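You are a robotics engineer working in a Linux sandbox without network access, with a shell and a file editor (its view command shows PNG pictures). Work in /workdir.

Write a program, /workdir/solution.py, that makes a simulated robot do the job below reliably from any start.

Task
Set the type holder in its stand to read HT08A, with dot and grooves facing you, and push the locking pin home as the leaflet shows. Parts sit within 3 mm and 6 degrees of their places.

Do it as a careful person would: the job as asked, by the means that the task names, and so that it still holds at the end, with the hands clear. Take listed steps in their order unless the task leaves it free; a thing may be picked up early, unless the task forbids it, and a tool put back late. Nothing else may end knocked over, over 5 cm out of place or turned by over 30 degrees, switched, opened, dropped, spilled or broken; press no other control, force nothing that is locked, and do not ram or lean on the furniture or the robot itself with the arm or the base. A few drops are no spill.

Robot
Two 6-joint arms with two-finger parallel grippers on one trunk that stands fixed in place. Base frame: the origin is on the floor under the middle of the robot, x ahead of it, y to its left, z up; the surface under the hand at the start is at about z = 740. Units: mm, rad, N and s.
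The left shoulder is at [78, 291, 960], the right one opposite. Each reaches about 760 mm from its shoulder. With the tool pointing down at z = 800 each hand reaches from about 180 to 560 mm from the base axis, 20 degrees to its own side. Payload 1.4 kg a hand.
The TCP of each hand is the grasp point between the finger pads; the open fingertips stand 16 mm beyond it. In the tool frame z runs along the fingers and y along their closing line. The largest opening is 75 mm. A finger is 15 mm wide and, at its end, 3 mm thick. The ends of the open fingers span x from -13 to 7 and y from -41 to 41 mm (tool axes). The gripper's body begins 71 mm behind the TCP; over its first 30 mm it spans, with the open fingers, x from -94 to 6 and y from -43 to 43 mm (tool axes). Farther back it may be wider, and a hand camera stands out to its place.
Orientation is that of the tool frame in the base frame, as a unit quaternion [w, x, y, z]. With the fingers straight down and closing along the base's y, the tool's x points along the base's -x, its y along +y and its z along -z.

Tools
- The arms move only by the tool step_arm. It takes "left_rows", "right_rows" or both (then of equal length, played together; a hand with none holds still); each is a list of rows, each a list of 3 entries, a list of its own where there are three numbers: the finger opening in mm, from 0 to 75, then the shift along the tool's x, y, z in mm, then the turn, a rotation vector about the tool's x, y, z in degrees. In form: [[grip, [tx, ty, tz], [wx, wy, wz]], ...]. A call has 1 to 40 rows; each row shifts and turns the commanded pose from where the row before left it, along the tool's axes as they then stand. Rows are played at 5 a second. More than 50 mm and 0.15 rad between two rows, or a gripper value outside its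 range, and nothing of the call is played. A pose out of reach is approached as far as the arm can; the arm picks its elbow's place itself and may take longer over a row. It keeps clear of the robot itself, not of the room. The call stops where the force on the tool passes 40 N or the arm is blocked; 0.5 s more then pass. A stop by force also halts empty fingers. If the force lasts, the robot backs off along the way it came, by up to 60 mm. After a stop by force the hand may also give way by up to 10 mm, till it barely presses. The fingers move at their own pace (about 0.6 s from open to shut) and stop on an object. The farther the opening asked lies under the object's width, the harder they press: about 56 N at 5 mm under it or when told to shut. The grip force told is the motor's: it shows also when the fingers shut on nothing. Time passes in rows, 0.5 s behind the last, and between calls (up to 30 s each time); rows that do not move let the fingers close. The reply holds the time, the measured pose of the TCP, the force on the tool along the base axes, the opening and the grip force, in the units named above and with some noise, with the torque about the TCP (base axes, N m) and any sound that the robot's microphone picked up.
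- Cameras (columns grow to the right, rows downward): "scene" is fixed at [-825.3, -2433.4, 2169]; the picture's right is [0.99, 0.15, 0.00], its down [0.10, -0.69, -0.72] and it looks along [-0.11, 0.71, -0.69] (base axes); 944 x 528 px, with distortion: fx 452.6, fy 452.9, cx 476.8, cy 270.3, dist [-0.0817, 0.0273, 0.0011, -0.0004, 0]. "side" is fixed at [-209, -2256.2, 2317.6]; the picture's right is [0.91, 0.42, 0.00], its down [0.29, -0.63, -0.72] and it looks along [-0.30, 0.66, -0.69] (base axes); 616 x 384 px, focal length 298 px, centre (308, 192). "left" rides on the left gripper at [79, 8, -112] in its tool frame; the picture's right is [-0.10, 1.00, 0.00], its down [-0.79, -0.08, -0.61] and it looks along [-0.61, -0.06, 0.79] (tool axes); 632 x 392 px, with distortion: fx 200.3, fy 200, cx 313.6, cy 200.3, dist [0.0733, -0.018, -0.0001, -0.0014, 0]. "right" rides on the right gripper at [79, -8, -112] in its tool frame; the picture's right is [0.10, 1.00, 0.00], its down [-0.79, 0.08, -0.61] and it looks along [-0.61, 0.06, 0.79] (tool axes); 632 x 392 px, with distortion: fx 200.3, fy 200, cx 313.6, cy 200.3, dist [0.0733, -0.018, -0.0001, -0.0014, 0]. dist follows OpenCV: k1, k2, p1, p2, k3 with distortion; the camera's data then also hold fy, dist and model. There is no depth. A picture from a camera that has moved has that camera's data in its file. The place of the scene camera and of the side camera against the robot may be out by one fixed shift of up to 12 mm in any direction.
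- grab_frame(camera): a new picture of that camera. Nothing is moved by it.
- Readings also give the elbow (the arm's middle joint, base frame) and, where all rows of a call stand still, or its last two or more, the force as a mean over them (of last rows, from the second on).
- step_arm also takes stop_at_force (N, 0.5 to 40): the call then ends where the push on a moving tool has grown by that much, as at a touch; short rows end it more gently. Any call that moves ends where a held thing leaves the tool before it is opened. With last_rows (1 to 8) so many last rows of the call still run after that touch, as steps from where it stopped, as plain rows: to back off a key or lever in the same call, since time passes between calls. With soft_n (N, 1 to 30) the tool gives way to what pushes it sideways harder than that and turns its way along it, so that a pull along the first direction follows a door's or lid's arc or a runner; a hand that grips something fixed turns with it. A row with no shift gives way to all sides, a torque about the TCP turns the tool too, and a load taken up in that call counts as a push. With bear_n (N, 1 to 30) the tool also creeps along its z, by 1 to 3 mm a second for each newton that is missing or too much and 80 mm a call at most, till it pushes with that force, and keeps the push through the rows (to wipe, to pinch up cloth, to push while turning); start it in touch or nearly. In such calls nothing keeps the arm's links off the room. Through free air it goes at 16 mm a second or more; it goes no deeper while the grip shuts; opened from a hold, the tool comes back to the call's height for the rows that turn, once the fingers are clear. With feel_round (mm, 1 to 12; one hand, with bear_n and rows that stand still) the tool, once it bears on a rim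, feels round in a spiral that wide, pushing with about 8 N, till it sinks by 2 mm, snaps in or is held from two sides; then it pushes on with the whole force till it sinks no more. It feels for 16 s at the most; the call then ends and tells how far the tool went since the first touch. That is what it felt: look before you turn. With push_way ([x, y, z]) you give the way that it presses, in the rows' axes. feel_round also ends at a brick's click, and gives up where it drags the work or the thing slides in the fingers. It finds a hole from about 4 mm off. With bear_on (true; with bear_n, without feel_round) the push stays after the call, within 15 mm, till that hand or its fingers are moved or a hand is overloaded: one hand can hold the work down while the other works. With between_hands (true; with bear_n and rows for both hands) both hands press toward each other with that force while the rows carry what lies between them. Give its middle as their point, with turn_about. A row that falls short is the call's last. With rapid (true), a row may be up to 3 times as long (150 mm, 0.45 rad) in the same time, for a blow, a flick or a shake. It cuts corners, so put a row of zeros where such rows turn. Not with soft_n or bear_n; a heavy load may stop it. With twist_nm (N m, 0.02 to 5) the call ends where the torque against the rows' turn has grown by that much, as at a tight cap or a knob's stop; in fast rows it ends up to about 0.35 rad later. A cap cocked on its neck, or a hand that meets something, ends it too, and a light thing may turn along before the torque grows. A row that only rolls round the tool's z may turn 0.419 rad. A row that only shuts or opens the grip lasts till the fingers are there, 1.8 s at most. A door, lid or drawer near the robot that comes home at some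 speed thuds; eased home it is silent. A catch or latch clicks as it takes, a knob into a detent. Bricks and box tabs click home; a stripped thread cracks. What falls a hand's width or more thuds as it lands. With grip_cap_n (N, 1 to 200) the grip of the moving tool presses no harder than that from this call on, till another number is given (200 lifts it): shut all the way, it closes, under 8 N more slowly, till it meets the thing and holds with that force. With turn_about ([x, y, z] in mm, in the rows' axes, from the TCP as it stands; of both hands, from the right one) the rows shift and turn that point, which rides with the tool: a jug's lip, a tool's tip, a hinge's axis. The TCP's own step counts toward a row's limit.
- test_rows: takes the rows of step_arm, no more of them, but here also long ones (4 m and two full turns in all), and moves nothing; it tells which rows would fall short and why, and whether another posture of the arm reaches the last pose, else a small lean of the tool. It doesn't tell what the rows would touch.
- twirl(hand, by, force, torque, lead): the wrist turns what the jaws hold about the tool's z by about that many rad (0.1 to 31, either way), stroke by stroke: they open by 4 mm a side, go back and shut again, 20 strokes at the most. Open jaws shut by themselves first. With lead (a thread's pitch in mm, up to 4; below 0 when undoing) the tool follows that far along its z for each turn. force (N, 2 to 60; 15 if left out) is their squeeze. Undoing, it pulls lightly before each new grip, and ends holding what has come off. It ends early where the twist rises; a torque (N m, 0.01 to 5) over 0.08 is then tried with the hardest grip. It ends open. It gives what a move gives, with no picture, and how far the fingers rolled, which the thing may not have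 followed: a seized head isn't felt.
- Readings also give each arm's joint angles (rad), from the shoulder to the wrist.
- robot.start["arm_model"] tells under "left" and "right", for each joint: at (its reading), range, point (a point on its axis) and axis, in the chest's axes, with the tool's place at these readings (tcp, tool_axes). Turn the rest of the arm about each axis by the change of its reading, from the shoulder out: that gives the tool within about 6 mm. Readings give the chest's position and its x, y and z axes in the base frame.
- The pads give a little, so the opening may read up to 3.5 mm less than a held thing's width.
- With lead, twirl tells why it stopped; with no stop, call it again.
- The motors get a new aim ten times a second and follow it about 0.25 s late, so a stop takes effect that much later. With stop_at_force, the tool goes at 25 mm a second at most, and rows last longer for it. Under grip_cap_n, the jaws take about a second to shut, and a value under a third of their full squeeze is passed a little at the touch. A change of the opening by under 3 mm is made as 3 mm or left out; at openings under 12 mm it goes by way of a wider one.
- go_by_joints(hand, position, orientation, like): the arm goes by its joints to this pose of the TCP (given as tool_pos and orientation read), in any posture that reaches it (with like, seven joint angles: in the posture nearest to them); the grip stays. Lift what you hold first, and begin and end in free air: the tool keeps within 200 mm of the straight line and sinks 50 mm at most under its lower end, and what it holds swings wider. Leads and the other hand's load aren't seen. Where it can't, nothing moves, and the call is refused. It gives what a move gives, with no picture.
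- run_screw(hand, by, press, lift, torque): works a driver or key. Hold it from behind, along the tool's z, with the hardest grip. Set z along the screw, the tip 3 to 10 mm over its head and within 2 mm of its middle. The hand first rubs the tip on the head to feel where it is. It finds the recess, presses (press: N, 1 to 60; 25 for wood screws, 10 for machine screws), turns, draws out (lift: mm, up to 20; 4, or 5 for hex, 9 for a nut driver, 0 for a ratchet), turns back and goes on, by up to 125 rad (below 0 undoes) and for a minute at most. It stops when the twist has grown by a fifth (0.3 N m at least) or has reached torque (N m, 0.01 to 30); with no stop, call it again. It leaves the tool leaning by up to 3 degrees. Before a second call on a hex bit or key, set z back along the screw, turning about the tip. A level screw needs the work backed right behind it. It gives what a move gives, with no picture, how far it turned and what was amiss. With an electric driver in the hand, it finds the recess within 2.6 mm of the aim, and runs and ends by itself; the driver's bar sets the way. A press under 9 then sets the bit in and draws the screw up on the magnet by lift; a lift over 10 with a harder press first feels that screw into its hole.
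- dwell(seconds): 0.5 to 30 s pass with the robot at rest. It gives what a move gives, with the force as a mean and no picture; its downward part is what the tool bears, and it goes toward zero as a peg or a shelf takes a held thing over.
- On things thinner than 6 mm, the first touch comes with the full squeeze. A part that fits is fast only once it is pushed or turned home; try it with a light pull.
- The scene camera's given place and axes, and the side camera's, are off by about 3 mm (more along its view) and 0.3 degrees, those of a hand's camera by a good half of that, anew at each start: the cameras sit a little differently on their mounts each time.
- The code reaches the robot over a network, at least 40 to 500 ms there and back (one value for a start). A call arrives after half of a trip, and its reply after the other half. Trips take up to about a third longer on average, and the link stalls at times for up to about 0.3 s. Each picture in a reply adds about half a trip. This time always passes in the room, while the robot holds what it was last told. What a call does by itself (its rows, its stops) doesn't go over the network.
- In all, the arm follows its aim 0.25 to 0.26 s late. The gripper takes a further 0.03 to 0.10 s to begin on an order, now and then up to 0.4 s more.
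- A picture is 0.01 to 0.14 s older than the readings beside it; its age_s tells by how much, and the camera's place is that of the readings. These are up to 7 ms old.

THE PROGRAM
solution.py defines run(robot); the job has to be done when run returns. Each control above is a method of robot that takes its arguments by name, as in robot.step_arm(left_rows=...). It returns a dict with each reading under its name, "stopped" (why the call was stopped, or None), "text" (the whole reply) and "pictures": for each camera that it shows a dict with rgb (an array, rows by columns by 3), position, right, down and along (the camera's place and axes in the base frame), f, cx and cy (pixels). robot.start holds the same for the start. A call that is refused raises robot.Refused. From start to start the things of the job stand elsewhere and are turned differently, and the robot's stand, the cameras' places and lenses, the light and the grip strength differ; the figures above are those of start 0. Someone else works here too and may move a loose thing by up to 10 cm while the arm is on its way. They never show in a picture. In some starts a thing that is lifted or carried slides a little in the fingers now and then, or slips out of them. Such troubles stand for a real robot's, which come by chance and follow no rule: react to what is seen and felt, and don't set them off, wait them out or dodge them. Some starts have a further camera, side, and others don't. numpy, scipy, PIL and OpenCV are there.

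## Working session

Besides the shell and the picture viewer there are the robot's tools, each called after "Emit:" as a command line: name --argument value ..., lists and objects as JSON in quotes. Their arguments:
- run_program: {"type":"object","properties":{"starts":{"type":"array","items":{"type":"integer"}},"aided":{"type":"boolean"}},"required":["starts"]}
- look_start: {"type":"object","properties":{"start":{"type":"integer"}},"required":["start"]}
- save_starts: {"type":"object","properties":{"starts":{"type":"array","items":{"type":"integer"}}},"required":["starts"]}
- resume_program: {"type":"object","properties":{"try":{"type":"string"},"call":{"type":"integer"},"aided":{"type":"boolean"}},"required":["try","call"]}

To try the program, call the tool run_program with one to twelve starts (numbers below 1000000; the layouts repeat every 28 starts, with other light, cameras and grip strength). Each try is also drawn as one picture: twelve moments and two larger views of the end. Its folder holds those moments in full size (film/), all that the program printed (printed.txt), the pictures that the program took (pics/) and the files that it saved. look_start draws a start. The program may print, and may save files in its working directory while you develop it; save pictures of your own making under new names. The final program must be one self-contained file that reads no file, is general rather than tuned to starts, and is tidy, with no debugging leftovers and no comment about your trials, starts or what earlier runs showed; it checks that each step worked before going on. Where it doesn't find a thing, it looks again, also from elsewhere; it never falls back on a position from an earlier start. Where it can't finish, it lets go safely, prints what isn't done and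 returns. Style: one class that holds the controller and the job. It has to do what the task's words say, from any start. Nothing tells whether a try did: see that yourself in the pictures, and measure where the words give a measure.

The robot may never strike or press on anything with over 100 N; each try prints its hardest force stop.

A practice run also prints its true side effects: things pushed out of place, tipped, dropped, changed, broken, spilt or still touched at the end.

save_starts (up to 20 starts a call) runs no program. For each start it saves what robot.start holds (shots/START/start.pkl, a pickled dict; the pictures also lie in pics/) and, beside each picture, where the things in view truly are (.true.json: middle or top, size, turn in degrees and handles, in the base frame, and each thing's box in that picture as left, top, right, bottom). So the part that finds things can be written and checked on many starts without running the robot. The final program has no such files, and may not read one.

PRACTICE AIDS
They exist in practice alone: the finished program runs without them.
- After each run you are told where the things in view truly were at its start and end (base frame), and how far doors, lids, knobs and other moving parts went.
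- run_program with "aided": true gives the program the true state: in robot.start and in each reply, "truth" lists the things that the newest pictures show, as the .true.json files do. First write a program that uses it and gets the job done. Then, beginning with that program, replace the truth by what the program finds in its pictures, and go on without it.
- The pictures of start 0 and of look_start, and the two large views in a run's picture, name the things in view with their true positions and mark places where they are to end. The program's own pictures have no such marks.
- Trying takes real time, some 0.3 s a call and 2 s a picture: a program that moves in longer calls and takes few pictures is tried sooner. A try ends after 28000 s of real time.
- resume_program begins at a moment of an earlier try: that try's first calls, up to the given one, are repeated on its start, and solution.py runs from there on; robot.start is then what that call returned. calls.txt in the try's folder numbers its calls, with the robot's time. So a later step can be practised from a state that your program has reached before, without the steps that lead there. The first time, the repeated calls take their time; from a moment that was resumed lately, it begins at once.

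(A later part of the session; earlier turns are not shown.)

```bash
cd /workdir; cat dev/vis0.py dev/cal.py dev/edge.py dev/shapes0.py dev/rect.py; cat mont.py; cat summ.py
```

```text
from kin import *
import pickle
np.set_printoptions(precision=2,suppress=True,linewidth=170)
class View:
    def __init__(s,p,o,h):
        s.rgb=p['rgb']; s.h=h; s.q=joints(o,h); s.tool=pose(o,h); s.width=o[h+'_width']; s.o={k:v for k,v in o.items() if k not in('pictures',)}
        s.C0=T(ortho(np.array([p['right'],p['down'],p['along']]).T),p['position']); s.C=s.C0.copy()
        s.K=np.array([[p['f'],0,p['cx']],[0,p['fy'],p['cy']],[0,0,1]]); s.dist=np.array(p['dist'])
    def proj(s,P,C=None):
        C=s.C if C is None else C
        Q=(P-C[:3,3])@C[:3,:3]; z=Q[...,2]; zz=np.maximum(z,1e-3); x=Q[...,0]/zz;y=Q[...,1]/zz
        r2=x*x+y*y; k1,k2,p1,p2,_=s.dist; g=1+k1*r2+k2*r2*r2
        u=(x*g+2*p1*x*y+p2*(r2+2*x*x))*s.K[0,0]+s.K[0,2]; v=(y*g+p1*(r2+2*y*y)+2*p2*x*y)*s.K[1,1]+s.K[1,2]
        bad=(z<1)|(r2>4)
        return np.stack([np.where(bad,-1e3,u),np.where(bad,-1e3,v)],-1)
    def rays(s,uv):
        n=cv2.undistortPointsIter(np.asarray(uv,float).reshape(-1,1,2),s.K,s.dist,None,None,(3,30,1e-9)).reshape(-1,2)
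        return np.c_[n,np.ones(len(n))]
    def onz(s,uv,z):
        d=s.rays(uv)@s.C[:3,:3].T; return s.C[:3,3]+d*((z-s.C[2,3])/d[:,2])[:,None]
def load(run):
    L=pickle.load(open(f'/workdir/runs/{run}/log.pkl','rb')); V=[];last=L[0][2]
    for n,kw,o in L[1:]:
        if 'clock' in o: last=o
        for h,p in o.get('pictures',{}).items():
            if h in('left','right'): V.append(View(p,last,h))
    return L,V
from vis0 import *
import scipy.sparse as sp
TABLE=740.
def skew(w):
    S=np.zeros(w.shape[:-1]+(3,3));S[...,0,1]=-w[...,2];S[...,0,2]=w[...,1];S[...,1,0]=w[...,2];S[...,1,2]=-w[...,0];S[...,2,0]=-w[...,1];S[...,2,1]=w[...,0];return S
def grav(k,q):
    A,Jm,pt,ax=k.fk(q,True); ms=[(1.5,(pt[1]+pt[2])/2,2),(1.0,(pt[2]+pt[3])/2,3),(.4,pt[4],4),(.4,pt[5],5),(.9,A[:3,3]+A[:3,:3]@[-30,0,-95],6)]
    return np.array([sum(m*9.81e-3*np.cross(p-pt[i],[0,0,-1])@ax[i] for m,p,n in ms if i<n) for i in range(6)])
class Cal:
    def __init__(s,start,V,sres=.06):
        s.V=V; s.k={h:Kin(start,h) for h in('left','right')}
        s.X={h:inv(s.k[h].M)@View(start['pictures'][h],start,h).C0 for h in s.k}
        s.par={h:np.zeros(24) for h in s.k}
        s.sd=np.r_[np.radians([2]*6),[1.2]*3,np.radians([.2]*3),np.radians([.01,.2,.2,1,1,1]),np.radians([.1]*6)]
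        s.sres=np.radians(sres*np.array([1,1,1,2,2,2]))
        prev={h:s.k[h].at for h in s.k}
        for v in V:
            v.qr=s.k[v.h].ik(v.C0@inv(s.X[v.h]),v.q)[0]; v.e=np.zeros(6); v.g=grav(s.k[v.h],v.qr); v.b=np.sign(v.qr-prev[v.h]); prev[v.h]=v.qr
            im=cv2.GaussianBlur(v.rgb.astype(np.float32),(0,0),0.8)+3; v.L=np.log(im); v.l=v.L.mean(2)
            c=cv2.GaussianBlur(v.L,(0,0),1); v.ch=np.dstack([c[...,0]-c[...,1],c[...,1]-c[...,2]])
        X,Y=np.meshgrid(np.arange(200,620,5),np.arange(-200,380,5));P=np.stack([X,Y,X*0+740],-1).reshape(-1,3)
        for h in s.k:
            c=[]
            for v in V:
                if v.h==h:
                    uv=v.proj(P); uv=uv[(uv[:,0]>0)&(uv[:,0]<631)&(uv[:,1]>0)&(uv[:,1]<160)].astype(int); c.append(v.ch[uv[:,1],uv[:,0]])
            if not c: continue
            c=np.vstack(c); m=np.median(c,0)
            for i in range(5): m=c[np.all(np.abs(c-m)<[.04,.06],1)].mean(0)
            for v in V:
                if v.h==h:
                    k=np.all(np.abs(v.ch-m)<[.06,.085],2)&(v.l>np.log(40))
                    v.m=cv2.erode(cv2.morphologyEx(k.astype(np.uint8),cv2.MORPH_OPEN,np.ones((5,5))),np.ones((5,5)))
    def place(s,v):
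        p=s.par[v.h]; A,Jm,_,_=s.k[v.h].fk(v.qr+p[:6]+p[12:18]*v.g+p[18:]*v.b+v.e,True); v.tool_true=A
        v.C=A@s.X[v.h]@T(rotv(p[9:12]),p[6:9]); R=v.C[:3,:3]
        Jq=Jm.copy(); Jq[:3]+=np.cross(Jm[3:].T,v.C[:3,3]-A[:3,3]).T
        Jx=np.zeros((6,6));Jx[:3,:3]=R;Jx[3:,3:]=R
        return np.hstack([Jq,Jx,Jq*v.g,Jq*v.b]),Jq
    def match(s,r,res,half=16,step=24):
        V=s.V
        X,Y=np.meshgrid(np.arange(120,750,res),np.arange(-330,470,res),indexing='ij');P=np.stack([X,Y,X*0+740],-1).astype(np.float32)
        def flat(v):
            uv=v.proj(P).astype(np.float32)
            m=(cv2.remap(v.m,uv,None,cv2.INTER_NEAREST)*(np.linalg.norm(P-v.C[:3,3],axis=-1)<2.2*(v.C[2,3]-740))).astype(np.float32)
            l=cv2.remap(v.l,uv,None,cv2.INTER_LINEAR)
            G=lambda s:cv2.GaussianBlur(l*m,(0,0),s)/(cv2.GaussianBlur(m,(0,0),s)+1e-4)
            return np.clip(G(0.8)-G(4),-.04,.04)*m,m
        F=[flat(v) for v in V]; out=[]
        for i in range(len(V)):
            fi,mi=F[i]; cov=cv2.blur(mi,(2*half+1,)*2)
            pts=[(a,b) for a in range(half+r,fi.shape[0]-half-r,step) for b in range(half+r,fi.shape[1]-half-r,step) if cov[a,b]>0.85]
            for j in range(i+1,len(V)):
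                fj,mj=F[j]; got=[]
                for a,b in pts:
                    if mj[a,b]==0: continue
                    c=cv2.matchTemplate(fj[a-half-r:a+half+r+1,b-half-r:b+half+r+1],fi[a-half:a+half+1,b-half:b+half+1],cv2.TM_CCORR_NORMED)
                    _,mx,_,(x,y)=cv2.minMaxLoc(c)
                    if mx>0.7 and 0<x<2*r and 0<y<2*r:
                        dx=0.5*(c[y,x-1]-c[y,x+1])/(c[y,x-1]-2*mx+c[y,x+1]-1e-9);dy=0.5*(c[y-1,x]-c[y+1,x])/(c[y-1,x]-2*mx+c[y+1,x]-1e-9)
                        p=P[a,b];got.append((p,p+[(y+dy-r)*res,(x+dx-r)*res,0]))
                if got:
                    g=np.array(got); ri=V[i].rays(V[i].proj(g[:,0]));rj=V[j].rays(V[j].proj(g[:,1]))
                    out+=[(i,j,*x,*y) for x,y in zip(ri,rj)]
        return np.array(out)
    def solve(s,M,sig,its=8):
        V=s.V;n=len(M);I=M[:,0].astype(int);K=M[:,1].astype(int);hs=list(s.k);N=len(V);np_=24
        for it in range(its):
            B=np.zeros((6*N,2*np_+6*N))
            for i,v in enumerate(V):
                a,b=s.place(v); o=np_*hs.index(v.h); B[6*i:6*i+6,o:o+np_]=a; B[6*i:6*i+6,2*np_+6*i:2*np_+6*i+6]=b
            C=np.array([v.C for v in V]);R=C[:,:3,:3];p=C[:,:3,3]
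            def hit(I,rr):
                d=np.einsum('nij,nj->ni',R[I],rr); w=d*((740-p[I,2])/d[:,2])[:,None]
                Pm=np.zeros((n,2,3));Pm[:,0,0]=Pm[:,1,1]=1;Pm[:,:,2]=-d[:,:2]/d[:,2:]
                return (p[I]+w)[:,:2],np.concatenate([Pm,-Pm@skew(w)],2)
            a,Ja=hit(I,M[:,2:5]);b,Jb=hit(K,M[:,5:8]); hh=p[I,2]+p[K,2]-1480; sc=540/hh/sig
            r=(a-b)*sc[:,None];Ja*=sc[:,None,None];Jb*=-sc[:,None,None];Ja[:,:,2]-=r/hh[:,None];Jb[:,:,2]-=r/hh[:,None]
            e=np.linalg.norm(r,axis=1); w=np.repeat(1/(1+e**2),2)
            c=np.concatenate([I[:,None]*6+np.arange(6),K[:,None]*6+np.arange(6)],1)
            Js=sp.csr_matrix((np.concatenate([Ja,Jb],2).ravel(),(np.repeat(np.arange(2*n),12),np.repeat(c,2,0).ravel())),shape=(2*n,6*N))
            x=np.concatenate([s.par[h] for h in hs]+[v.e for v in V]); pw=1/np.r_[s.sd,s.sd,np.tile(s.sres,N)]**2
            H=B.T@(Js.T@sp.diags(w)@Js).toarray()@B+np.diag(pw)
            x=x-np.linalg.solve(H,B.T@(Js.T@(w*r.ravel()))+pw*x)
            for i,h in enumerate(hs): s.par[h]=x[np_*i:np_*i+np_]
            for i,v in enumerate(V): v.e=x[2*np_+6*i:2*np_+6*i+6]
        for v in V: s.place(v)
        s.H=H
        print(n,np.percentile(e*sig,[50,80,95]))
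    def run(s):
        for r,res,sig,st in((16,3,5,16),(8,1.5,1.5,24),(4,1.2,.7,24)): s.M=s.match(r,res,step=st); s.solve(s.M,sig)
        s.show()
    def show(s):
        sd=np.sqrt(np.diag(np.linalg.inv(s.H)))
        for i,h in enumerate(s.k):
            for p in (s.par[h],sd[24*i:24*i+24]): print(h,'off',np.degrees(p[:6]),'mount',p[6:9],np.degrees(p[9:12]),'sag',np.degrees(p[12:18]),'back',np.degrees(p[18:]))
        print('e',np.degrees(np.std([v.e for v in s.V],0)))
def calibrated(run):
    import os
    L,V=load(run); f=f'/workdir/runs/{run}/cal.pkl'
    if not os.path.exists(f):
        c=Cal(L[0][2],V); c.run(); pickle.dump([(v.C,v.tool_true) for v in V],open(f,'wb'))
    for v,(C,A) in zip(V,pickle.load(open(f,'rb'))): v.C=C; v.tool_true=A
    return L,V
if __name__=='__main__':
    import sys
    for r in sys.argv[1:]: calibrated(r)
from rect import *
from types import SimpleNamespace as NS
def unit(v): v=np.asarray(v,float); return v/np.linalg.norm(v,axis=-1,keepdims=True)
def at(M,P): return np.asarray(P)@M[:3,:3].T+M[:3,3]
EX,EY,EZ=np.eye(3)
def line(a,b,n1,n2,step=2.):
    a,b=np.array(a,float),np.array(b,float); L=np.linalg.norm(b-a); n=max(1,int(round((L-2)/step))); u=(1+(np.arange(n)+.5)/n*(L-2))/L
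    return np.array([[a+(b-a)*x,(b-a)/L,n1,n2] for x in u])
def box_edges(lo,hi,skip=()):
    out=[];c=np.array([lo,hi],float);E=np.eye(3)
    for k in range(3):
        i,j=(k+1)%3,(k+2)%3
        for si in(0,1):
            for sj in(0,1):
                if (i,si) in skip or (j,sj) in skip: continue
                a=np.zeros(3);a[i]=c[si,i];a[j]=c[sj,j];b=a.copy();a[k]=c[0,k];b[k]=c[1,k]
                out.append(line(a,b,E[i]*(2*si-1),E[j]*(2*sj-1)))
    return np.vstack(out)
def ring(c,n,r,side=False,N=None):
    n=np.array(n,float);u=unit(np.cross(n,[.3,.5,.8]));w=np.cross(n,u);N=N or max(8,int(r*3))
    out=[]
    for t in np.arange(N)*2*np.pi/N:
        d=u*np.cos(t)+w*np.sin(t); out.append([c+r*d,np.cross(n,d),n,d if side else n])
    return np.array(out)
def square(c,hx,hy,n=EZ):
    p=[np.array(c)+[a*hx,b*hy,0] for a,b in((-1,-1),(1,-1),(1,1),(-1,1))]
    return np.vstack([line(p[i],p[(i+1)%4],n,n) for i in range(4)])
def hidden(P,eye,boxes):
    d=eye-P; d=np.where(np.abs(d)<1e-9,1e-9,d); h=np.zeros(len(P),bool)
    for lo,hi in boxes:
        a=(np.array(lo)+.3-P)/d;b=(np.array(hi)-.3-P)/d
        t0=np.minimum(a,b).max(1);t1=np.maximum(a,b).min(1); h|=(t1>np.maximum(t0,0))&(t0<1)
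    return h
def outline(sh,M,v,others=()):
    eye=at(inv(M),v.C[:3,3]); E=sh.edges; d=unit(eye-E[:,0])
    f1,f2=(d*E[:,2]).sum(1),(d*E[:,3]).sum(1)
    ok=(np.maximum(f1,f2)>.1); P=[E[:,0]];Tn=[E[:,1]];ok=[ok]
    for a,b,r in sh.rods:
        a,b=np.array(a,float),np.array(b,float);u=unit(b-a);w=eye-a;w=w-u*(w@u);D=np.linalg.norm(w);w/=D;c=min(r/D,1)
        for sg in(-1,1):
            e=line(a,b,u,u);P.append(e[:,0]+r*(w*c+sg*np.sqrt(1-c*c)*np.cross(u,w)));Tn.append(e[:,1]);ok.append(np.ones(len(e),bool))
    P=np.vstack(P);Tn=np.vstack(Tn);ok=np.concatenate(ok)&~hidden(P,eye,sh.boxes)
    P=at(M,P);Tn=Tn@M[:3,:3].T
    for s2,M2 in others: ok&=~hidden(at(inv(M2),P),at(inv(M2),v.C[:3,3]),s2.boxes)
    uv=v.proj(P); ok&=(uv[:,0]>4)&(uv[:,0]<627)&(uv[:,1]>4)&(uv[:,1]<387)
    ok[ok]=GM[uv[ok,1].astype(int),uv[ok,0].astype(int)]==0
    return P,Tn,ok
GM=np.zeros((392,632),np.uint8)
cv2.fillPoly(GM,[np.int32([[258,170],[268,185],[268,295],[312,265],[370,262],[358,162],[372,162],[452,230],[488,276],[445,392],[225,392],[155,277],[170,255]])],1)
def image(v):
    if not hasattr(v,'im'): v.im=cv2.GaussianBlur(v.rgb.astype(np.float32),(0,0),0.6)
    return v.im
def measure(v,P,Tn,rng):
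    uv=v.proj(P);t=unit(v.proj(P+.5*Tn)-uv+1e-9);n=np.c_[-t[:,1],t[:,0]]
    s=np.arange(-rng-1,rng+1.01,.5);im=image(v)
    pr=sum(cv2.remap(im,(uv[:,None]+n[:,None]*s[:,None]+k*t[:,None]).astype(np.float32),None,cv2.INTER_CUBIC) for k in(-.7,.7))/2
    g=np.linalg.norm(pr[:,2:]-pr[:,:-2],axis=2);s=s[1:-1]
    mid=g[:,1:-1];pk=(mid>=g[:,:-2])&(mid>g[:,2:])
    sc=np.where(pk,mid/(mid+12)*np.exp(-.5*(s[1:-1]/(.7*rng))**2),0);i=sc.argmax(1)+1;a=np.arange(len(P))
    l,c,r=g[a,i-1],g[a,i],g[a,i+1]
    off=s[i]+np.clip(.25*(l-r)/(l-2*c+r-1e-6),-.25,.25)
    return uv+n*off[:,None],n,np.where(sc.max(1)>0,c**2/(c**2+10**2),0)
def twist(M,x): return T(rotv(x[3:6])@M[:3,:3],M[:3,3]+x[:3])
def fitdims(make,d0,M0,V,others=(),ranges=(6,4,3,2,2,1.5,1.5,1.5),sd=(20,20,20,.2,.2,.2),pervw=.5,dsd=1.):
    """pose + dimensions + a small shift of each picture"""
    names=list(d0);nd=len(names);x=np.r_[np.zeros(6),[d0[k] for k in names],np.zeros(2*len(V))];x0=x.copy()
    pw=1/np.r_[sd,[dsd]*nd,[pervw]*2*len(V)]**2
    def pts(x,v): return outline(make(**dict(zip(names,x[6:6+nd]))),twist(M0,x),v,others)
    for it,rng in enumerate(ranges):
        H=np.diag(pw);g=pw*(x-x0);R=[]
        shs=[make(**dict(zip(names,x[6:6+nd]+1e-3*np.eye(nd)[k]))) for k in range(nd)];sh=make(**dict(zip(names,x[6:6+nd])));M=twist(M0,x)
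        for iv,v in enumerate(V):
            P,Tn,ok=outline(sh,M,v,others)
            if ok.sum()<8: continue
            o=6+nd+2*iv;K0=v.K.copy();v.K[:2,2]+=x[o:o+2]
            z,n,w=measure(v,P[ok],Tn[ok],rng);u0=v.proj(P[ok]);r=((u0-z)*n).sum(1);Jm=np.zeros((ok.sum(),len(x)))
            for k in range(6): Jm[:,k]=((v.proj(at(twist(M,np.eye(6)[k]*1e-4)@inv(M),P[ok]))-u0)*n).sum(1)/1e-4
            if it>1:
              for k in range(nd):
                P2=outline(shs[k],M,v)[0]
                if len(P2)==len(P): Jm[:,6+k]=((v.proj(P2[ok])-u0)*n).sum(1)/1e-3
            Jm[:,o:o+2]=n;v.K=K0
            w=w/(1+(r/(.25*rng))**2)/.5**2;H+=Jm.T@(w[:,None]*Jm);g+=Jm.T@(w*r);R.append(r[w>.5])
        x=x-np.linalg.solve(H,g)
    print('n',len(np.concatenate(R)),'mad',np.median(np.abs(np.concatenate(R))).round(2),dict(zip(names,x[6:6+nd].round(2).tolist())))
    M=twist(M0,x);print(M[:3,3],Ro.from_matrix(M[:3,:3]).as_euler('xyz',True))
    return make(**dict(zip(names,x[6:6+nd]))),M
def draw(v,items,s=4,pad=12,size=None,gain=1.):
    U=[v.proj(P[ok]) for P,_,ok in(outline(sh,M,v) for sh,M in items)];A=np.vstack(U)
    c=(A.min(0)+A.max(0))/2;h=(A.max(0)-A.min(0)).max()/2+pad
    if size: s=size/2/h
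    W=np.array([[s,0,s*(h-c[0])],[0,s,s*(h-c[1])]]);im=cv2.warpAffine(v.rgb[...,::-1],W,(int(2*h*s),)*2,flags=cv2.INTER_CUBIC)
    im=np.clip(255*(im/255.*gain)**(0.8 if gain>1 else 1),0,255).astype(np.uint8)
    for u,col in zip(U,[(0,255,0),(0,255,255),(255,0,255)]*9):
        for p in u@W[:,:2].T+W[:,2]: cv2.circle(im,tuple(np.int32(p*16)),12,col,-1,cv2.LINE_AA,4)
    return im
import sys;sys.path.insert(0,'/workdir/dev')
from edge import *
def holder(L,W,H,sx,sy,pitch,R,dz,dr):
    e=[box_edges([-L/2,-W/2,-H],[L/2,W/2,0]),ring([0,-W/2,-dz],-EY,dr,N=14)]+[square([pitch*i,0,0],sx/2,sy/2) for i in range(-2,3)]
    return NS(edges=np.vstack(e),rods=[([0,0,-64],[0,0,-28],R)],boxes=[([-L/2,-W/2,-H],[L/2,W/2,0])])
def stand(pl,pw,ph,bl,bw,bh,rh,gap,R,dz,bx):
    e=[box_edges([-pl/2,-pw/2,0],[pl/2,pw/2,ph]),box_edges([-bl/2,-bw/2,ph],[bl/2,bw/2,bh],[(2,1)]),ring([0,0,bh],EZ,R,N=30),ring([0,-bw/2,dz],-EY,5,N=14),ring([bx,0,ph],EZ,5.5,N=14),ring([-bx,0,ph],EZ,5.5,N=14)]
    b=[([-pl/2,-pw/2,0],[pl/2,pw/2,ph]),([-bl/2,-bw/2,0],[bl/2,bw/2,bh]),([-bl/2,gap/2,0],[bl/2,bw/2,rh]),([-bl/2,-bw/2,0],[bl/2,-gap/2,rh])]
    for sg in(-1,1):
        e+=[box_edges([-bl/2,min(sg*gap/2,sg*bw/2),bh],[bl/2,max(sg*gap/2,sg*bw/2),rh],[(2,0)]),line([sg*bl/2,-gap/2,bh],[sg*bl/2,gap/2,bh],sg*EX,EZ)]
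    return NS(edges=np.vstack(e),rods=[],boxes=b)
from cal import *
def rect(v,F,o,ax,ay,xr,yr,s=6,gain=1.,grid=10):
    """F object frame; o origin, ax (to the right), ay (up) in the object frame"""
    a,b=np.meshgrid(np.arange(xr[0],xr[1],1/s),np.arange(yr[1],yr[0],-1/s))
    P=(np.array(o)+a[...,None]*np.array(ax)+b[...,None]*np.array(ay))@F[:3,:3].T+F[:3,3]
    im=cv2.remap(v.rgb,v.proj(P).astype(np.float32),None,cv2.INTER_CUBIC)[...,::-1]
    im=np.clip(255*(im/255.*gain)**(0.8 if gain>1 else 1),0,255).astype(np.uint8).copy()
    for x in np.arange(np.ceil(xr[0]/grid)*grid,xr[1],grid):
        for y in np.arange(np.ceil(yr[0]/grid)*grid,yr[1],grid):
            cv2.circle(im,(int(round((x-xr[0])*s)),int(round((yr[1]-y)*s))),2 if (x,y)==(0,0) else 1,(0,255,255) if (x,y)!=(0,0) else (0,0,255),-1)
    return im
def best(V,F,o,n,k=4,rad=30,mincos=.3):
    out=[]
    p=F[:3,:3]@np.array(o,float)+F[:3,3]; nn=F[:3,:3]@np.array(n,float)
    for v in V:
        d=v.C[:3,3]-p; D=np.linalg.norm(d); uv=v.proj(p+rad*np.array([[1,0,0],[-1,0,0],[0,1,0],[0,-1,0]]))
        if d@nn/D>mincos and np.all((uv[:,0]>0)&(uv[:,0]<631)&(uv[:,1]>0)&((uv[:,1]<185))): out.append((D/np.sqrt(d@nn/D)*((p-v.C[:3,3])@v.C[:3,2]/D),v))
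    return [v for _,v in sorted(out,key=lambda t:t[0])[:k]]
def grid(rows,out='/workdir/pics/m.png'):
    rows=[np.hstack([np.pad(i,((0,max(j.shape[0] for j in r)-i.shape[0]),(0,3),(0,0))) for i in r]) for r in rows if r]
    W=max(r.shape[1] for r in rows); cv2.imwrite(out,np.vstack([np.pad(r,((0,3),(0,W-r.shape[1]),(0,0))) for r in rows]))
import cv2,numpy as np,sys
def mont(files,out,cols=3,scale=1,rot=True,crop=None):
    ims=[]
    for f in files:
        a=cv2.imread(f) if isinstance(f,str) else f.copy()
        if rot: a=cv2.rotate(a,cv2.ROTATE_180)
        if crop: a=a[crop[1]:crop[3],crop[0]:crop[2]]
        a=cv2.resize(a,None,fx=scale,fy=scale,interpolation=cv2.INTER_CUBIC)
        if isinstance(f,str): cv2.putText(a,f.split('/')[-1][:-4],(5,20),0,0.6,(0,255,255),2)
        ims.append(a)
    while len(ims)%cols: ims.append(np.zeros_like(ims[0]))
    cv2.imwrite(out,np.vstack([np.hstack(ims[i:i+cols]) for i in range(0,len(ims),cols)]))
if __name__=='__main__':
    import argparse
    p=argparse.ArgumentParser();p.add_argument('f',nargs='+');p.add_argument('-o',default='pics/m.png');p.add_argument('-c',type=int,default=3);p.add_argument('-s',type=float,default=1);p.add_argument('-n',action='store_true');p.add_argument('--crop',type=int,nargs=4)
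    a=p.parse_args(); mont(a.f,a.o,a.c,a.s,not a.n,a.crop)
import json,glob,pickle
for s in range(28):
    T={}
    for f in glob.glob(f'shots/{s}/pics/*.true.json'):
        for t in json.load(open(f))['things']:
            T[t['name']]=t
    d=pickle.load(open(f'shots/{s}/start.pkl','rb'))
    print('start',s,d['left_tool_pos'],d['right_tool_pos'],list(d['pictures']), d['pictures']['left']['f'],d['pictures']['left']['rgb'].shape, d['chest position'])
    for n in sorted(T):
        if 'collet' in n or 'chuck' in n: continue
        t=T[n]; print('   ',n,t['centre'],t['yaw'],t['tilt'],t['size'] if 'letter' not in n and 'figure' not in n else '')
```

```bash
cd /workdir; python3 summ.py | cut -c1-120 | awk '{print}' | head -330
```

```text
start 0 [298.6, 154.4, 977.8] [318.3, -103.1, 978.6] ['scene', 'right', 'left', 'side'] 200.3 (392, 632, 3) [-0.1, -0.1,
    figure eight type [448.0, -76.0, 761.0] -37.0 0 
    figure zero type [478.0, 304.0, 761.0] -77.0 0 
    letter a type [449.0, 29.0, 761.0] -125.0 0 
    letter h type [608.0, 45.0, 761.0] -44.0 0 
    letter m type [413.0, 123.0, 767.0] -90.0 0 
    letter t type [473.0, 182.0, 761.0] 168.0 0 
    letter v type [367.0, 169.0, 767.0] -90.0 0 
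    letter x type [367.0, 77.0, 767.0] -90.0 0 
    locking pin [393.0, -143.0, 745.0] -24.0 15 [108.0, 14.0, 14.0]
    pin rest [369.0, -63.0, 752.0] -59.0 0 [80.0, 40.0, 24.0]
    type block [390.0, 100.0, 748.0] -90.0 0 [176.0, 84.0, 16.0]
    type holder [586.0, -46.0, 773.0] 29.0 0 [94.0, 27.0, 67.0]
start 1 [309.6, 131.3, 978.1] [309.8, -129.2, 978.3] ['scene', 'right', 'left', 'side'] 200.3 (392, 632, 3) [-0.1, -0.1,
    figure eight type [428.0, -54.0, 761.0] -32.0 0 
    figure zero type [302.0, -23.0, 761.0] 29.0 0 
    letter a type [475.0, 285.0, 761.0] -26.0 0 
    letter h type [523.0, 308.0, 761.0] 107.0 0 
    letter m type [363.0, 123.0, 767.0] -90.0 0 
    letter t type [363.0, -197.0, 761.0] -42.0 0 
    letter v type [317.0, 169.0, 767.0] -90.0 0 
    letter x type [317.0, 77.0, 767.0] -90.0 0 
    locking pin [446.0, -173.0, 745.0] 122.0 75 [108.0, 14.0, 14.0]
    pin rest [350.0, -95.0, 752.0] -90.0 0 [80.0, 40.0, 24.0]
    type block [340.0, 100.0, 748.0] -90.0 0 [176.0, 84.0, 16.0]
    type holder [499.0, -6.0, 781.0] -123.0 0 [94.0, 27.0, 67.0]
start 2 [323.1, 228.7, 1006.7] [277.2, -434.5, 976.8] ['scene', 'right', 'left', 'side'] 200.3 (392, 632, 3) [0.1, -0.2,
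    figure eight type [427.0, 322.0, 761.0] 86.0 0 
    figure zero type [345.0, 25.0, 761.0] -19.0 0 
    holder block [500.0, 250.0, 759.0] -90.0 0 [68.0, 68.0, 38.0]
    knurled nut [320.0, -425.0, 752.0] -90.0 0 [50.0, 50.0, 24.0]
    letter a type [579.0, 93.0, 761.0] -157.0 0 
    letter h type [412.0, -34.0, 761.0] -109.0 0 
    letter m type [363.0, 173.0, 767.0] -90.0 0 
    letter t type [476.0, 355.0, 761.0] -162.0 0 
    letter v type [317.0, 219.0, 767.0] -90.0 0 
    letter x type [317.0, 127.0, 767.0] -90.0 0 
    locking pin [542.0, -121.0, 745.0] 169.0 15 [108.0, 14.0, 14.0]
    type block [340.0, 150.0, 748.0] -90.0 0 [176.0, 84.0, 16.0]
    type holder [479.0, 191.0, 773.0] 12.0 0 [94.0, 27.0, 67.0]
start 3 [293.4, 162.6, 1010.5] [265.3, -451.3, 1016.1] ['scene', 'right', 'left', 'side'] 200.3 (392, 632, 3) [0.1, -0.2
    figure eight type [425.0, 176.0, 761.0] -149.0 0 
    figure zero type [311.0, -4.0, 761.0] -44.0 0 
    knurled nut [320.0, -475.0, 752.0] -90.0 0 [50.0, 50.0, 24.0]
    letter a type [237.0, 75.0, 761.0] -122.0 0 
    letter h type [467.0, -162.0, 761.0] -128.0 0 
    letter m type [363.0, 123.0, 767.0] -90.0 0 
    letter t type [411.0, 254.0, 761.0] -173.0 0 
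    letter v type [317.0, 169.0, 767.0] -90.0 0 
    letter x type [317.0, 77.0, 767.0] -90.0 0 
    locking pin [413.0, -54.0, 745.0] 121.0 15 [108.0, 14.0, 14.0]
    type block [340.0, 100.0, 748.0] -90.0 0 [176.0, 84.0, 16.0]
    type holder [529.0, -64.0, 753.0] -164.0 90 [94.0, 27.0, 67.0]
start 4 [283.9, 178.0, 999.6] [263.4, -76.3, 978.1] ['scene', 'right', 'left', 'side'] 200.3 (392, 632, 3) [-0.1, 0.1, 9
    figure eight type [408.0, 163.0, 761.0] -159.0 0 
    figure zero type [248.0, -54.0, 761.0] 136.0 0 
    holder block [500.0, 201.0, 759.0] -91.0 0 [68.0, 68.0, 38.0]
    letter a type [367.0, 309.0, 761.0] 154.0 0 
    letter h type [402.0, 39.0, 761.0] 37.0 0 
    letter m type [363.0, 123.0, 767.0] -90.0 0 
    letter t type [303.0, 220.0, 761.0] -42.0 0 
    letter v type [317.0, 169.0, 767.0] -90.0 0 
    letter x type [317.0, 77.0, 767.0] -90.0 0 
    locking pin [483.0, -65.0, 745.0] -171.0 15 [108.0, 14.0, 14.0]
    pin rest [350.0, -95.0, 752.0] -90.0 0 [80.0, 40.0, 24.0]
    type block [340.0, 100.0, 748.0] -90.0 0 [176.0, 84.0, 16.0]
    type holder [495.0, 139.0, 769.0] -1.0 45 [94.0, 27.0, 67.0]
start 5 [287.5, 170.7, 1030.9] [316.3, -108.0, 978.8] ['scene', 'right', 'left', 'side'] 200.3 (392, 632, 3) [-0.1, 0.1,
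    figure eight type [266.0, -8.0, 761.0] 128.0 0 
    figure zero type [332.0, -164.0, 761.0] 109.0 0 
    letter a type [433.0, 235.0, 761.0] 125.0 0 
    letter h type [502.0, -73.0, 761.0] -180.0 0 
    letter m type [363.0, 173.0, 767.0] -90.0 0 
    letter t type [464.0, -3.0, 761.0] 90.0 0 
    letter v type [317.0, 219.0, 767.0] -90.0 0 
    letter x type [317.0, 127.0, 767.0] -90.0 0 
    locking pin [416.0, -113.0, 745.0] 46.0 15 [108.0, 14.0, 14.0]
    pin rest [350.0, -45.0, 752.0] -90.0 0 [80.0, 40.0, 24.0]
    type block [340.0, 150.0, 748.0] -90.0 0 [176.0, 84.0, 16.0]
    type holder [496.0, 148.0, 781.0] 147.0 0 [94.0, 27.0, 67.0]
start 6 [325.8, 223.8, 978.1] [294.6, -401.2, 977.8] ['scene', 'right', 'left', 'side'] 200.3 (392, 632, 3) [-0.1, 0.1, 
    figure eight type [327.0, -25.0, 761.0] -159.0 0 
    figure zero type [380.0, -48.0, 761.0] 103.0 0 
    knurled nut [270.0, -475.0, 752.0] -90.0 0 [50.0, 50.0, 24.0]
    letter a type [433.0, 144.0, 747.0] -177.0 90 
    letter h type [201.0, -5.0, 761.0] 40.0 0 
    letter m type [313.0, 123.0, 767.0] -90.0 0 
    letter t type [520.0, -16.0, 761.0] 25.0 0 
    letter v type [267.0, 169.0, 767.0] -90.0 0 
    letter x type [267.0, 77.0, 767.0] -90.0 0 
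    locking pin [369.0, 150.0, 745.0] 78.0 15 [108.0, 14.0, 14.0]
    type block [290.0, 100.0, 748.0] -90.0 0 [176.0, 84.0, 16.0]
    type holder [499.0, 287.0, 773.0] -123.0 0 [94.0, 27.0, 67.0]
start 7 [312.2, 243.9, 977.9] [268.5, -55.5, 978.0] ['scene', 'right', 'left', 'side'] 200.3 (392, 632, 3) [0.1, -0.1, 9
    figure eight type [521.0, 254.0, 761.0] 82.0 0 
    figure zero type [346.0, 123.0, 761.0] 161.0 0 
    letter a type [508.0, 294.0, 761.0] -108.0 0 
    letter h type [510.0, 181.0, 747.0] 88.0 90 
    letter m type [462.0, 223.0, 767.0] -91.0 0 
    letter t type [366.0, 315.0, 761.0] 8.0 0 
    letter v type [416.0, 270.0, 767.0] -91.0 0 
    letter x type [415.0, 178.0, 767.0] -94.0 0 
    locking pin [372.0, 11.0, 745.0] -72.0 15 [108.0, 14.0, 14.0]
    pin rest [450.0, 5.0, 752.0] -90.0 0 [80.0, 40.0, 24.0]
    type block [438.0, 201.0, 748.0] -91.0 0 [176.0, 84.0, 16.0]
    type holder [494.0, 80.0, 758.0] 48.0 73 [94.0, 27.0, 67.0]
start 8 [307.5, 251.0, 1006.7] [289.4, -412.6, 977.4] ['scene', 'right', 'left', 'side'] 200.3 (392, 632, 3) [0.1, -0.2,
    figure eight type [583.0, 167.0, 747.0] -179.0 90 
    figure zero type [605.0, 185.0, 761.0] -119.0 0 
    knurled nut [370.0, -425.0, 752.0] -90.0 0 [50.0, 50.0, 24.0]
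    letter a type [485.0, -152.0, 761.0] -39.0 0 
    letter h type [466.0, -38.0, 761.0] -68.0 0 
    letter m type [421.0, 173.0, 767.0] -99.0 0 
    letter t type [511.0, 162.0, 769.0] -125.0 0 
    letter v type [383.0, 226.0, 767.0] -99.0 0 
    letter x type [368.0, 135.0, 767.0] -99.0 0 
    locking pin [395.0, 71.0, 759.0] 80.0 6 [108.0, 14.0, 14.0]
    type block [395.0, 154.0, 748.0] -99.0 0 [176.0, 84.0, 16.0]
    type holder [492.0, 332.0, 773.0] 169.0 0 [94.0, 27.0, 67.0]
start 9 [268.9, 289.4, 1006.1] [273.6, -5.4, 978.8] ['scene', 'right', 'left', 'side'] 200.3 (392, 632, 3) [-0.0, -0.2, 
    figure eight type [327.0, -11.0, 761.0] -52.0 0 
    figure zero type [437.0, 321.0, 761.0] -59.0 0 
    holder block [550.0, 250.0, 759.0] -90.0 0 [68.0, 68.0, 38.0]
    letter a type [470.0, 218.0, 761.0] -74.0 0 
    letter h type [415.0, -121.0, 761.0] -100.0 0 
    letter m type [353.0, 150.0, 767.0] -73.0 0 
    letter t type [631.0, 192.0, 761.0] 34.0 0 
    letter v type [296.0, 180.0, 767.0] -73.0 0 
    letter x type [323.0, 92.0, 767.0] -73.0 0 
    locking pin [366.0, 203.0, 757.0] -165.0 9 [108.0, 14.0, 14.0]
    pin rest [400.0, -45.0, 752.0] -90.0 0 [80.0, 40.0, 24.0]
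    type block [338.0, 121.0, 748.0] -73.0 0 [176.0, 84.0, 16.0]
    type holder [585.0, 56.0, 773.0] 51.0 0 [94.0, 27.0, 67.0]
start 10 [297.3, 152.1, 978.0] [267.1, -65.7, 1014.8] ['scene', 'right', 'left', 'side'] 200.3 (392, 632, 3) [0.1, -0.1,
    figure eight type [198.0, -28.0, 761.0] -60.0 0 
    figure zero type [417.0, -139.0, 761.0] -155.0 0 
    holder block [450.0, 200.0, 759.0] -90.0 0 [68.0, 68.0, 38.0]
    letter a type [515.0, 204.0, 761.0] 20.0 0 
    letter h type [349.0, -209.0, 761.0] 57.0 0 
    letter m type [337.0, 177.0, 767.0] -88.0 0 
    letter t type [231.0, -49.0, 761.0] 0.0 0 
    letter v type [289.0, 221.0, 767.0] -88.0 0 
    letter x type [293.0, 129.0, 767.0] -88.0 0 
    locking pin [358.0, 90.0, 759.0] -178.0 7 [108.0, 14.0, 14.0]
    pin rest [300.0, -95.0, 752.0] -90.0 0 [80.0, 40.0, 24.0]
    type block [315.0, 153.0, 748.0] -88.0 0 [176.0, 84.0, 16.0]
    type holder [490.0, 65.0, 773.0] -157.0 0 [94.0, 27.0, 67.0]
start 11 [274.0, 193.4, 1028.4] [270.0, -47.0, 998.1] ['scene', 'right', 'left', 'side'] 200.3 (392, 632, 3) [-0.1, -0.0
    figure eight type [392.0, 35.0, 761.0] 123.0 0 
    figure zero type [441.0, 230.0, 761.0] -141.0 0 
    letter a type [576.0, 87.0, 761.0] 143.0 0 
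    letter h type [309.0, 288.0, 761.0] 126.0 0 
    letter m type [363.0, 173.0, 767.0] -90.0 0 
    letter t type [549.0, 4.0, 761.0] -138.0 0 
    letter v type [317.0, 219.0, 767.0] -90.0 0 
    letter x type [317.0, 127.0, 767.0] -90.0 0 
    locking pin [281.0, -115.0, 745.0] -4.0 15 [108.0, 14.0, 14.0]
    pin rest [350.0, -45.0, 752.0] -90.0 0 [80.0, 40.0, 24.0]
    type block [340.0, 150.0, 748.0] -90.0 0 [176.0, 84.0, 16.0]
    type holder [246.0, 131.0, 773.0] -101.0 0 [94.0, 27.0, 67.0]
start 12 [257.3, 94.7, 1025.9] [303.3, -141.1, 978.4] ['scene', 'right', 'left', 'side'] 200.3 (392, 632, 3) [-0.2, -0.0
    figure eight type [573.0, -98.0, 761.0] 38.0 0 
    figure zero type [414.0, -13.0, 761.0] 162.0 0 
    letter a type [306.0, 63.0, 761.0] -70.0 0 
    letter h type [346.0, -47.0, 761.0] -171.0 0 
    letter m type [413.0, 123.0, 767.0] -90.0 0 
    letter t type [494.0, -56.0, 761.0] -123.0 0 
    letter v type [367.0, 169.0, 767.0] -90.0 0 
    letter x type [367.0, 77.0, 767.0] -90.0 0 
    locking pin [354.0, -210.0, 745.0] -145.0 165 [108.0, 14.0, 14.0]
    pin rest [381.0, -132.0, 752.0] -80.0 0 [80.0, 40.0, 24.0]
    type block [390.0, 100.0, 748.0] -90.0 0 [176.0, 84.0, 16.0]
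    type holder [476.0, 131.0, 773.0] 76.0 0 [94.0, 27.0, 67.0]
start 13 [297.0, 156.5, 1024.7] [271.9, -37.7, 978.6] ['scene', 'right', 'left', 'side'] 200.3 (392, 632, 3) [-0.1, -0.0
    figure eight type [446.0, 295.0, 761.0] 14.0 0 
    figure zero type [298.0, 29.0, 761.0] 75.0 0 
    holder block [550.0, 200.0, 759.0] -90.0 0 [68.0, 68.0, 38.0]
    letter a type [374.0, 245.0, 761.0] -81.0 0 
    letter h type [472.0, -67.0, 761.0] -46.0 0 
    letter m type [413.0, 123.0, 767.0] -90.0 0 
    letter t type [457.0, 33.0, 761.0] 129.0 0 
    letter v type [367.0, 169.0, 767.0] -90.0 0 
    letter x type [367.0, 77.0, 767.0] -90.0 0 
    locking pin [430.0, -185.0, 745.0] 4.0 45 [108.0, 14.0, 14.0]
    pin rest [400.0, -95.0, 752.0] -90.0 0 [80.0, 40.0, 24.0]
    type block [390.0, 100.0, 748.0] -90.0 0 [176.0, 84.0, 16.0]
    type holder [481.0, 222.0, 773.0] 60.0 0 [94.0, 27.0, 67.0]
start 14 [318.6, 282.7, 977.9] [272.3, -17.1, 978.8] ['scene', 'right', 'left', 'side'] 200.3 (392, 632, 3) [-0.1, -0.0,
    figure eight type [572.0, 180.0, 761.0] -5.0 0 
    figure zero type [467.0, -35.0, 747.0] 81.0 90 
    holder block [500.0, 200.0, 759.0] -90.0 0 [68.0, 68.0, 38.0]
    letter a type [399.0, 73.0, 758.0] 57.0 63 
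    letter h type [460.0, 277.0, 761.0] 95.0 0 
    letter m type [363.0, 123.0, 767.0] -90.0 0 
    letter t type [547.0, 66.0, 761.0] 34.0 0 
    letter v type [317.0, 169.0, 767.0] -90.0 0 
    letter x type [317.0, 77.0, 767.0] -90.0 0 
    locking pin [252.0, 151.0, 745.0] -47.0 15 [108.0, 14.0, 14.0]
    pin rest [350.0, -95.0, 752.0] -90.0 0 [80.0, 40.0, 24.0]
    type block [340.0, 100.0, 748.0] -90.0 0 [176.0, 84.0, 16.0]
    type holder [551.0, 281.0, 773.0] -112.0 0 [94.0, 27.0, 67.0]
start 15 [304.8, 140.1, 978.3] [313.3, -116.5, 978.7] ['scene', 'right', 'left', 'side'] 200.3 (392, 632, 3) [0.0, 0.1, 
    figure eight type [319.0, -182.0, 761.0] 61.0 0 
    figure zero type [396.0, -42.0, 761.0] 158.0 0 
    holder block [450.0, 200.0, 759.0] -90.0 0 [68.0, 68.0, 38.0]
    letter a type [254.0, -167.0, 761.0] 120.0 0 
    letter h type [262.0, -95.0, 761.0] -25.0 0 
    letter m type [304.0, 163.0, 767.0] -83.0 0 
    letter t type [369.0, 165.0, 761.0] 137.0 0 
    letter v type [252.0, 202.0, 767.0] -83.0 0 
    letter x type [264.0, 111.0, 767.0] -83.0 0 
    locking pin [283.0, -6.0, 745.0] 66.0 105 [108.0, 14.0, 14.0]
    pin rest [319.0, -55.0, 752.0] -83.0 0 [80.0, 40.0, 24.0]
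    type block [284.0, 137.0, 748.0] -83.0 0 [176.0, 84.0, 16.0]
    type holder [504.0, 127.0, 773.0] -47.0 0 [94.0, 27.0, 67.0]
start 16 [336.9, 208.4, 978.2] [308.8, -128.2, 978.4] ['scene', 'right', 'left', 'side'] 200.3 (392, 632, 3) [0.1, 0.0, 
    figure eight type [606.0, -61.0, 761.0] -100.0 0 
    figure zero type [499.0, 138.0, 761.0] 0.0 0 
    holder block [550.0, 200.0, 759.0] -90.0 0 [68.0, 68.0, 38.0]
    letter a type [418.0, -179.0, 761.0] 156.0 0 
    letter h type [318.0, 209.0, 761.0] -14.0 0 
    letter m type [413.0, 123.0, 767.0] -90.0 0 
    letter t type [283.0, -56.0, 761.0] 145.0 0 
    letter v type [367.0, 169.0, 767.0] -90.0 0 
    letter x type [367.0, 77.0, 767.0] -90.0 0 
    locking pin [496.0, -125.0, 745.0] 40.0 15 [108.0, 14.0, 14.0]
    pin rest [400.0, -95.0, 752.0] -90.0 0 [80.0, 40.0, 24.0]
    type block [390.0, 100.0, 748.0] -90.0 0 [176.0, 84.0, 16.0]
    type holder [584.0, 310.0, 773.0] -48.0 0 [94.0, 27.0, 67.0]
start 17 [312.8, 243.5, 978.1] [291.3, -411.5, 976.8] ['scene', 'right', 'left', 'side'] 200.3 (392, 632, 3) [0.1, -0.1,
    figure eight type [484.0, -120.0, 761.0] -135.0 0 
    figure zero type [473.0, 238.0, 761.0] -49.0 0 
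    knurled nut [370.0, -475.0, 752.0] -90.0 0 [50.0, 50.0, 24.0]
    letter a type [463.0, 156.0, 761.0] 36.0 0 
    letter h type [624.0, 38.0, 761.0] 47.0 0 
    letter m type [413.0, 123.0, 767.0] -90.0 0 
    letter t type [336.0, -163.0, 761.0] 159.0 0 
    letter v type [367.0, 169.0, 767.0] -90.0 0 
    letter x type [367.0, 77.0, 767.0] -90.0 0 
    locking pin [506.0, -34.0, 750.0] 125.0 9 [108.0, 14.0, 14.0]
    type block [390.0, 100.0, 748.0] -90.0 0 [176.0, 84.0, 16.0]
    type holder [518.0, 135.0, 773.0] 86.0 0 [94.0, 27.0, 67.0]
start 18 [327.1, 330.3, 977.9] [272.5, -10.5, 979.0] ['scene', 'right', 'left', 'side'] 200.3 (392, 632, 3) [-0.2, 0.0, 
    figure eight type [495.0, 104.0, 769.0] 41.0 0 
    figure zero type [489.0, 386.0, 761.0] -121.0 0 
    holder block [500.0, 300.0, 759.0] -90.0 0 [68.0, 68.0, 38.0]
    letter a type [381.0, -96.0, 761.0] 94.0 0 
    letter h type [330.0, 76.0, 761.0] -150.0 0 
    letter m type [363.0, 223.0, 767.0] -90.0 0 
    letter t type [487.0, 2.0, 761.0] -77.0 0 
    letter v type [317.0, 269.0, 767.0] -90.0 0 
    letter x type [317.0, 177.0, 767.0] -90.0 0 
    locking pin [442.0, 74.0, 745.0] -179.0 15 [108.0, 14.0, 14.0]
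    pin rest [350.0, 5.0, 752.0] -90.0 0 [80.0, 40.0, 24.0]
    type block [340.0, 200.0, 748.0] -90.0 0 [176.0, 84.0, 16.0]
    type holder [569.0, 415.0, 773.0] -80.0 0 [94.0, 27.0, 67.0]
start 19 [310.0, 129.6, 999.1] [315.4, -110.5, 978.7] ['scene', 'right', 'left', 'side'] 200.3 (392, 632, 3) [0.1, -0.0,
    figure eight type [441.0, 209.0, 761.0] 161.0 0 
    figure zero type [468.0, -13.0, 761.0] 141.0 0 
    letter a type [312.0, -107.0, 761.0] -40.0 0 
    letter h type [502.0, 84.0, 769.0] 38.0 0 
    letter m type [363.0, 173.0, 767.0] -90.0 0 
    letter t type [408.0, 160.0, 761.0] 10.0 0 
    letter v type [317.0, 219.0, 767.0] -90.0 0 
    letter x type [317.0, 127.0, 767.0] -90.0 0 
    locking pin [420.0, -84.0, 745.0] 81.0 45 [108.0, 14.0, 14.0]
    pin rest [380.0, -15.0, 752.0] -88.0 0 [80.0, 40.0, 24.0]
    type block [340.0, 150.0, 748.0] -90.0 0 [176.0, 84.0, 16.0]
    type holder [559.0, 94.0, 773.0] 90.0 0 [94.0, 27.0, 67.0]
start 20 [337.9, 206.3, 978.4] [309.4, -126.1, 978.4] ['scene', 'right', 'left', 'side'] 200.3 (392, 632, 3) [-0.1, -0.1
    figure eight type [400.0, 49.0, 761.0] -100.0 0 
    figure zero type [504.0, 67.0, 769.0] 16.0 0 
    holder block [500.0, 250.0, 759.0] -90.0 0 [68.0, 68.0, 38.0]
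    letter a type [523.0, 4.0, 761.0] -174.0 0 
    letter h type [547.0, 182.0, 761.0] 1.0 0 
    letter m type [337.0, 174.0, 763.0] -91.0 90 
    letter t type [474.0, -74.0, 761.0] 179.0 0 
    letter v type [316.0, 219.0, 767.0] -90.0 0 
    letter x type [316.0, 127.0, 767.0] -90.0 0 
    locking pin [367.0, -59.0, 745.0] -87.0 75 [108.0, 14.0, 14.0]
    pin rest [321.0, -53.0, 752.0] -115.0 0 [80.0, 40.0, 24.0]
    type block [339.0, 150.0, 748.0] -90.0 0 [176.0, 84.0, 16.0]
    type holder [402.0, 147.0, 761.0] -91.0 66 [94.0, 27.0, 67.0]
start 21 [326.7, 326.0, 977.9] [305.1, -376.2, 975.3] ['scene', 'right', 'left', 'side'] 200.3 (392, 632, 3) [0.1, 0.0, 
    figure eight type [244.0, -30.0, 761.0] 129.0 0 
    figure zero type [317.0, 291.0, 761.0] 89.0 0 
    holder block [450.0, 200.0, 759.0] -90.0 0 [68.0, 68.0, 38.0]
    knurled nut [270.0, -475.0, 752.0] -90.0 0 [50.0, 50.0, 24.0]
    letter a type [401.0, 105.0, 769.0] -122.0 0 
    letter h type [188.0, 67.0, 761.0] 175.0 0 
    letter t type [476.0, 294.0, 761.0] -64.0 0 
    letter v type [267.0, 169.0, 767.0] -90.0 0 
    locking pin [198.0, 152.0, 745.0] 106.0 15 [108.0, 14.0, 14.0]
    type holder [469.0, 91.0, 773.0] -108.0 0 [94.0, 27.0, 67.0]
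start 22 [325.4, 224.7, 978.4] [279.2, -429.9, 998.4] ['scene', 'right', 'left', 'side'] 200.3 (392, 632, 3) [0.1, -0.1,
    figure eight type [351.0, 26.0, 761.0] -129.0 0 
    figure zero type [370.0, 235.0, 761.0] 74.0 0 
    knurled nut [420.0, -475.0, 752.0] -90.0 0 [50.0, 50.0, 24.0]
    letter a type [534.0, 255.0, 761.0] 73.0 0 
    letter h type [522.0, 191.0, 761.0] 168.0 0 
    letter m type [463.0, 123.0, 767.0] -90.0 0 
    letter t type [337.0, -76.0, 761.0] -41.0 0 
    letter v type [417.0, 169.0, 767.0] -90.0 0 
    letter x type [417.0, 77.0, 767.0] -90.0 0 
    locking pin [426.0, -77.0, 745.0] -96.0 15 [108.0, 14.0, 14.0]
    type block [440.0, 100.0, 748.0] -90.0 0 [176.0, 84.0, 16.0]
    type holder [620.0, -70.0, 773.0] 158.0 0 [94.0, 27.0, 67.0]
start 23 [324.3, 227.9, 978.2] [267.5, -63.8, 978.0] ['scene', 'right', 'left', 'side'] 200.3 (392, 632, 3) [0.1, -0.0, 
    figure eight type [463.0, 122.0, 761.0] 172.0 0 
    figure zero type [298.0, 179.0, 761.0] 77.0 0 
    holder block [550.0, 250.0, 759.0] -90.0 0 [68.0, 68.0, 38.0]
    letter a type [312.0, 71.0, 761.0] 23.0 0 
    letter h type [615.0, 90.0, 761.0] -10.0 0 
    letter m type [413.0, 173.0, 767.0] -90.0 0 
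    letter t type [414.0, 263.0, 761.0] -168.0 0 
    letter v type [367.0, 219.0, 767.0] -90.0 0 
    letter x type [367.0, 127.0, 767.0] -90.0 0 
    locking pin [543.0, -118.0, 745.0] 38.0 15 [108.0, 14.0, 14.0]
    pin rest [488.0, -51.0, 752.0] -92.0 0 [80.0, 40.0, 24.0]
    type block [390.0, 150.0, 748.0] -90.0 0 [176.0, 84.0, 16.0]
    type holder [598.0, 356.0, 773.0] 170.0 0 [94.0, 27.0, 67.0]
start 24 [259.8, 90.9, 1013.6] [298.5, -149.7, 1010.8] ['scene', 'right', 'left', 'side'] 200.3 (392, 632, 3) [0.0, -0.2
    figure eight type [268.0, -2.0, 761.0] -42.0 0 
    figure zero type [264.0, 41.0, 761.0] -124.0 0 
    letter a type [551.0, 8.0, 761.0] 168.0 0 
    letter h type [346.0, 215.0, 761.0] -5.0 0 
    letter m type [363.0, 123.0, 767.0] -90.0 0 
    letter t type [420.0, 153.0, 761.0] -73.0 0 
    letter v type [317.0, 169.0, 767.0] -90.0 0 
    letter x type [317.0, 77.0, 767.0] -90.0 0 
```

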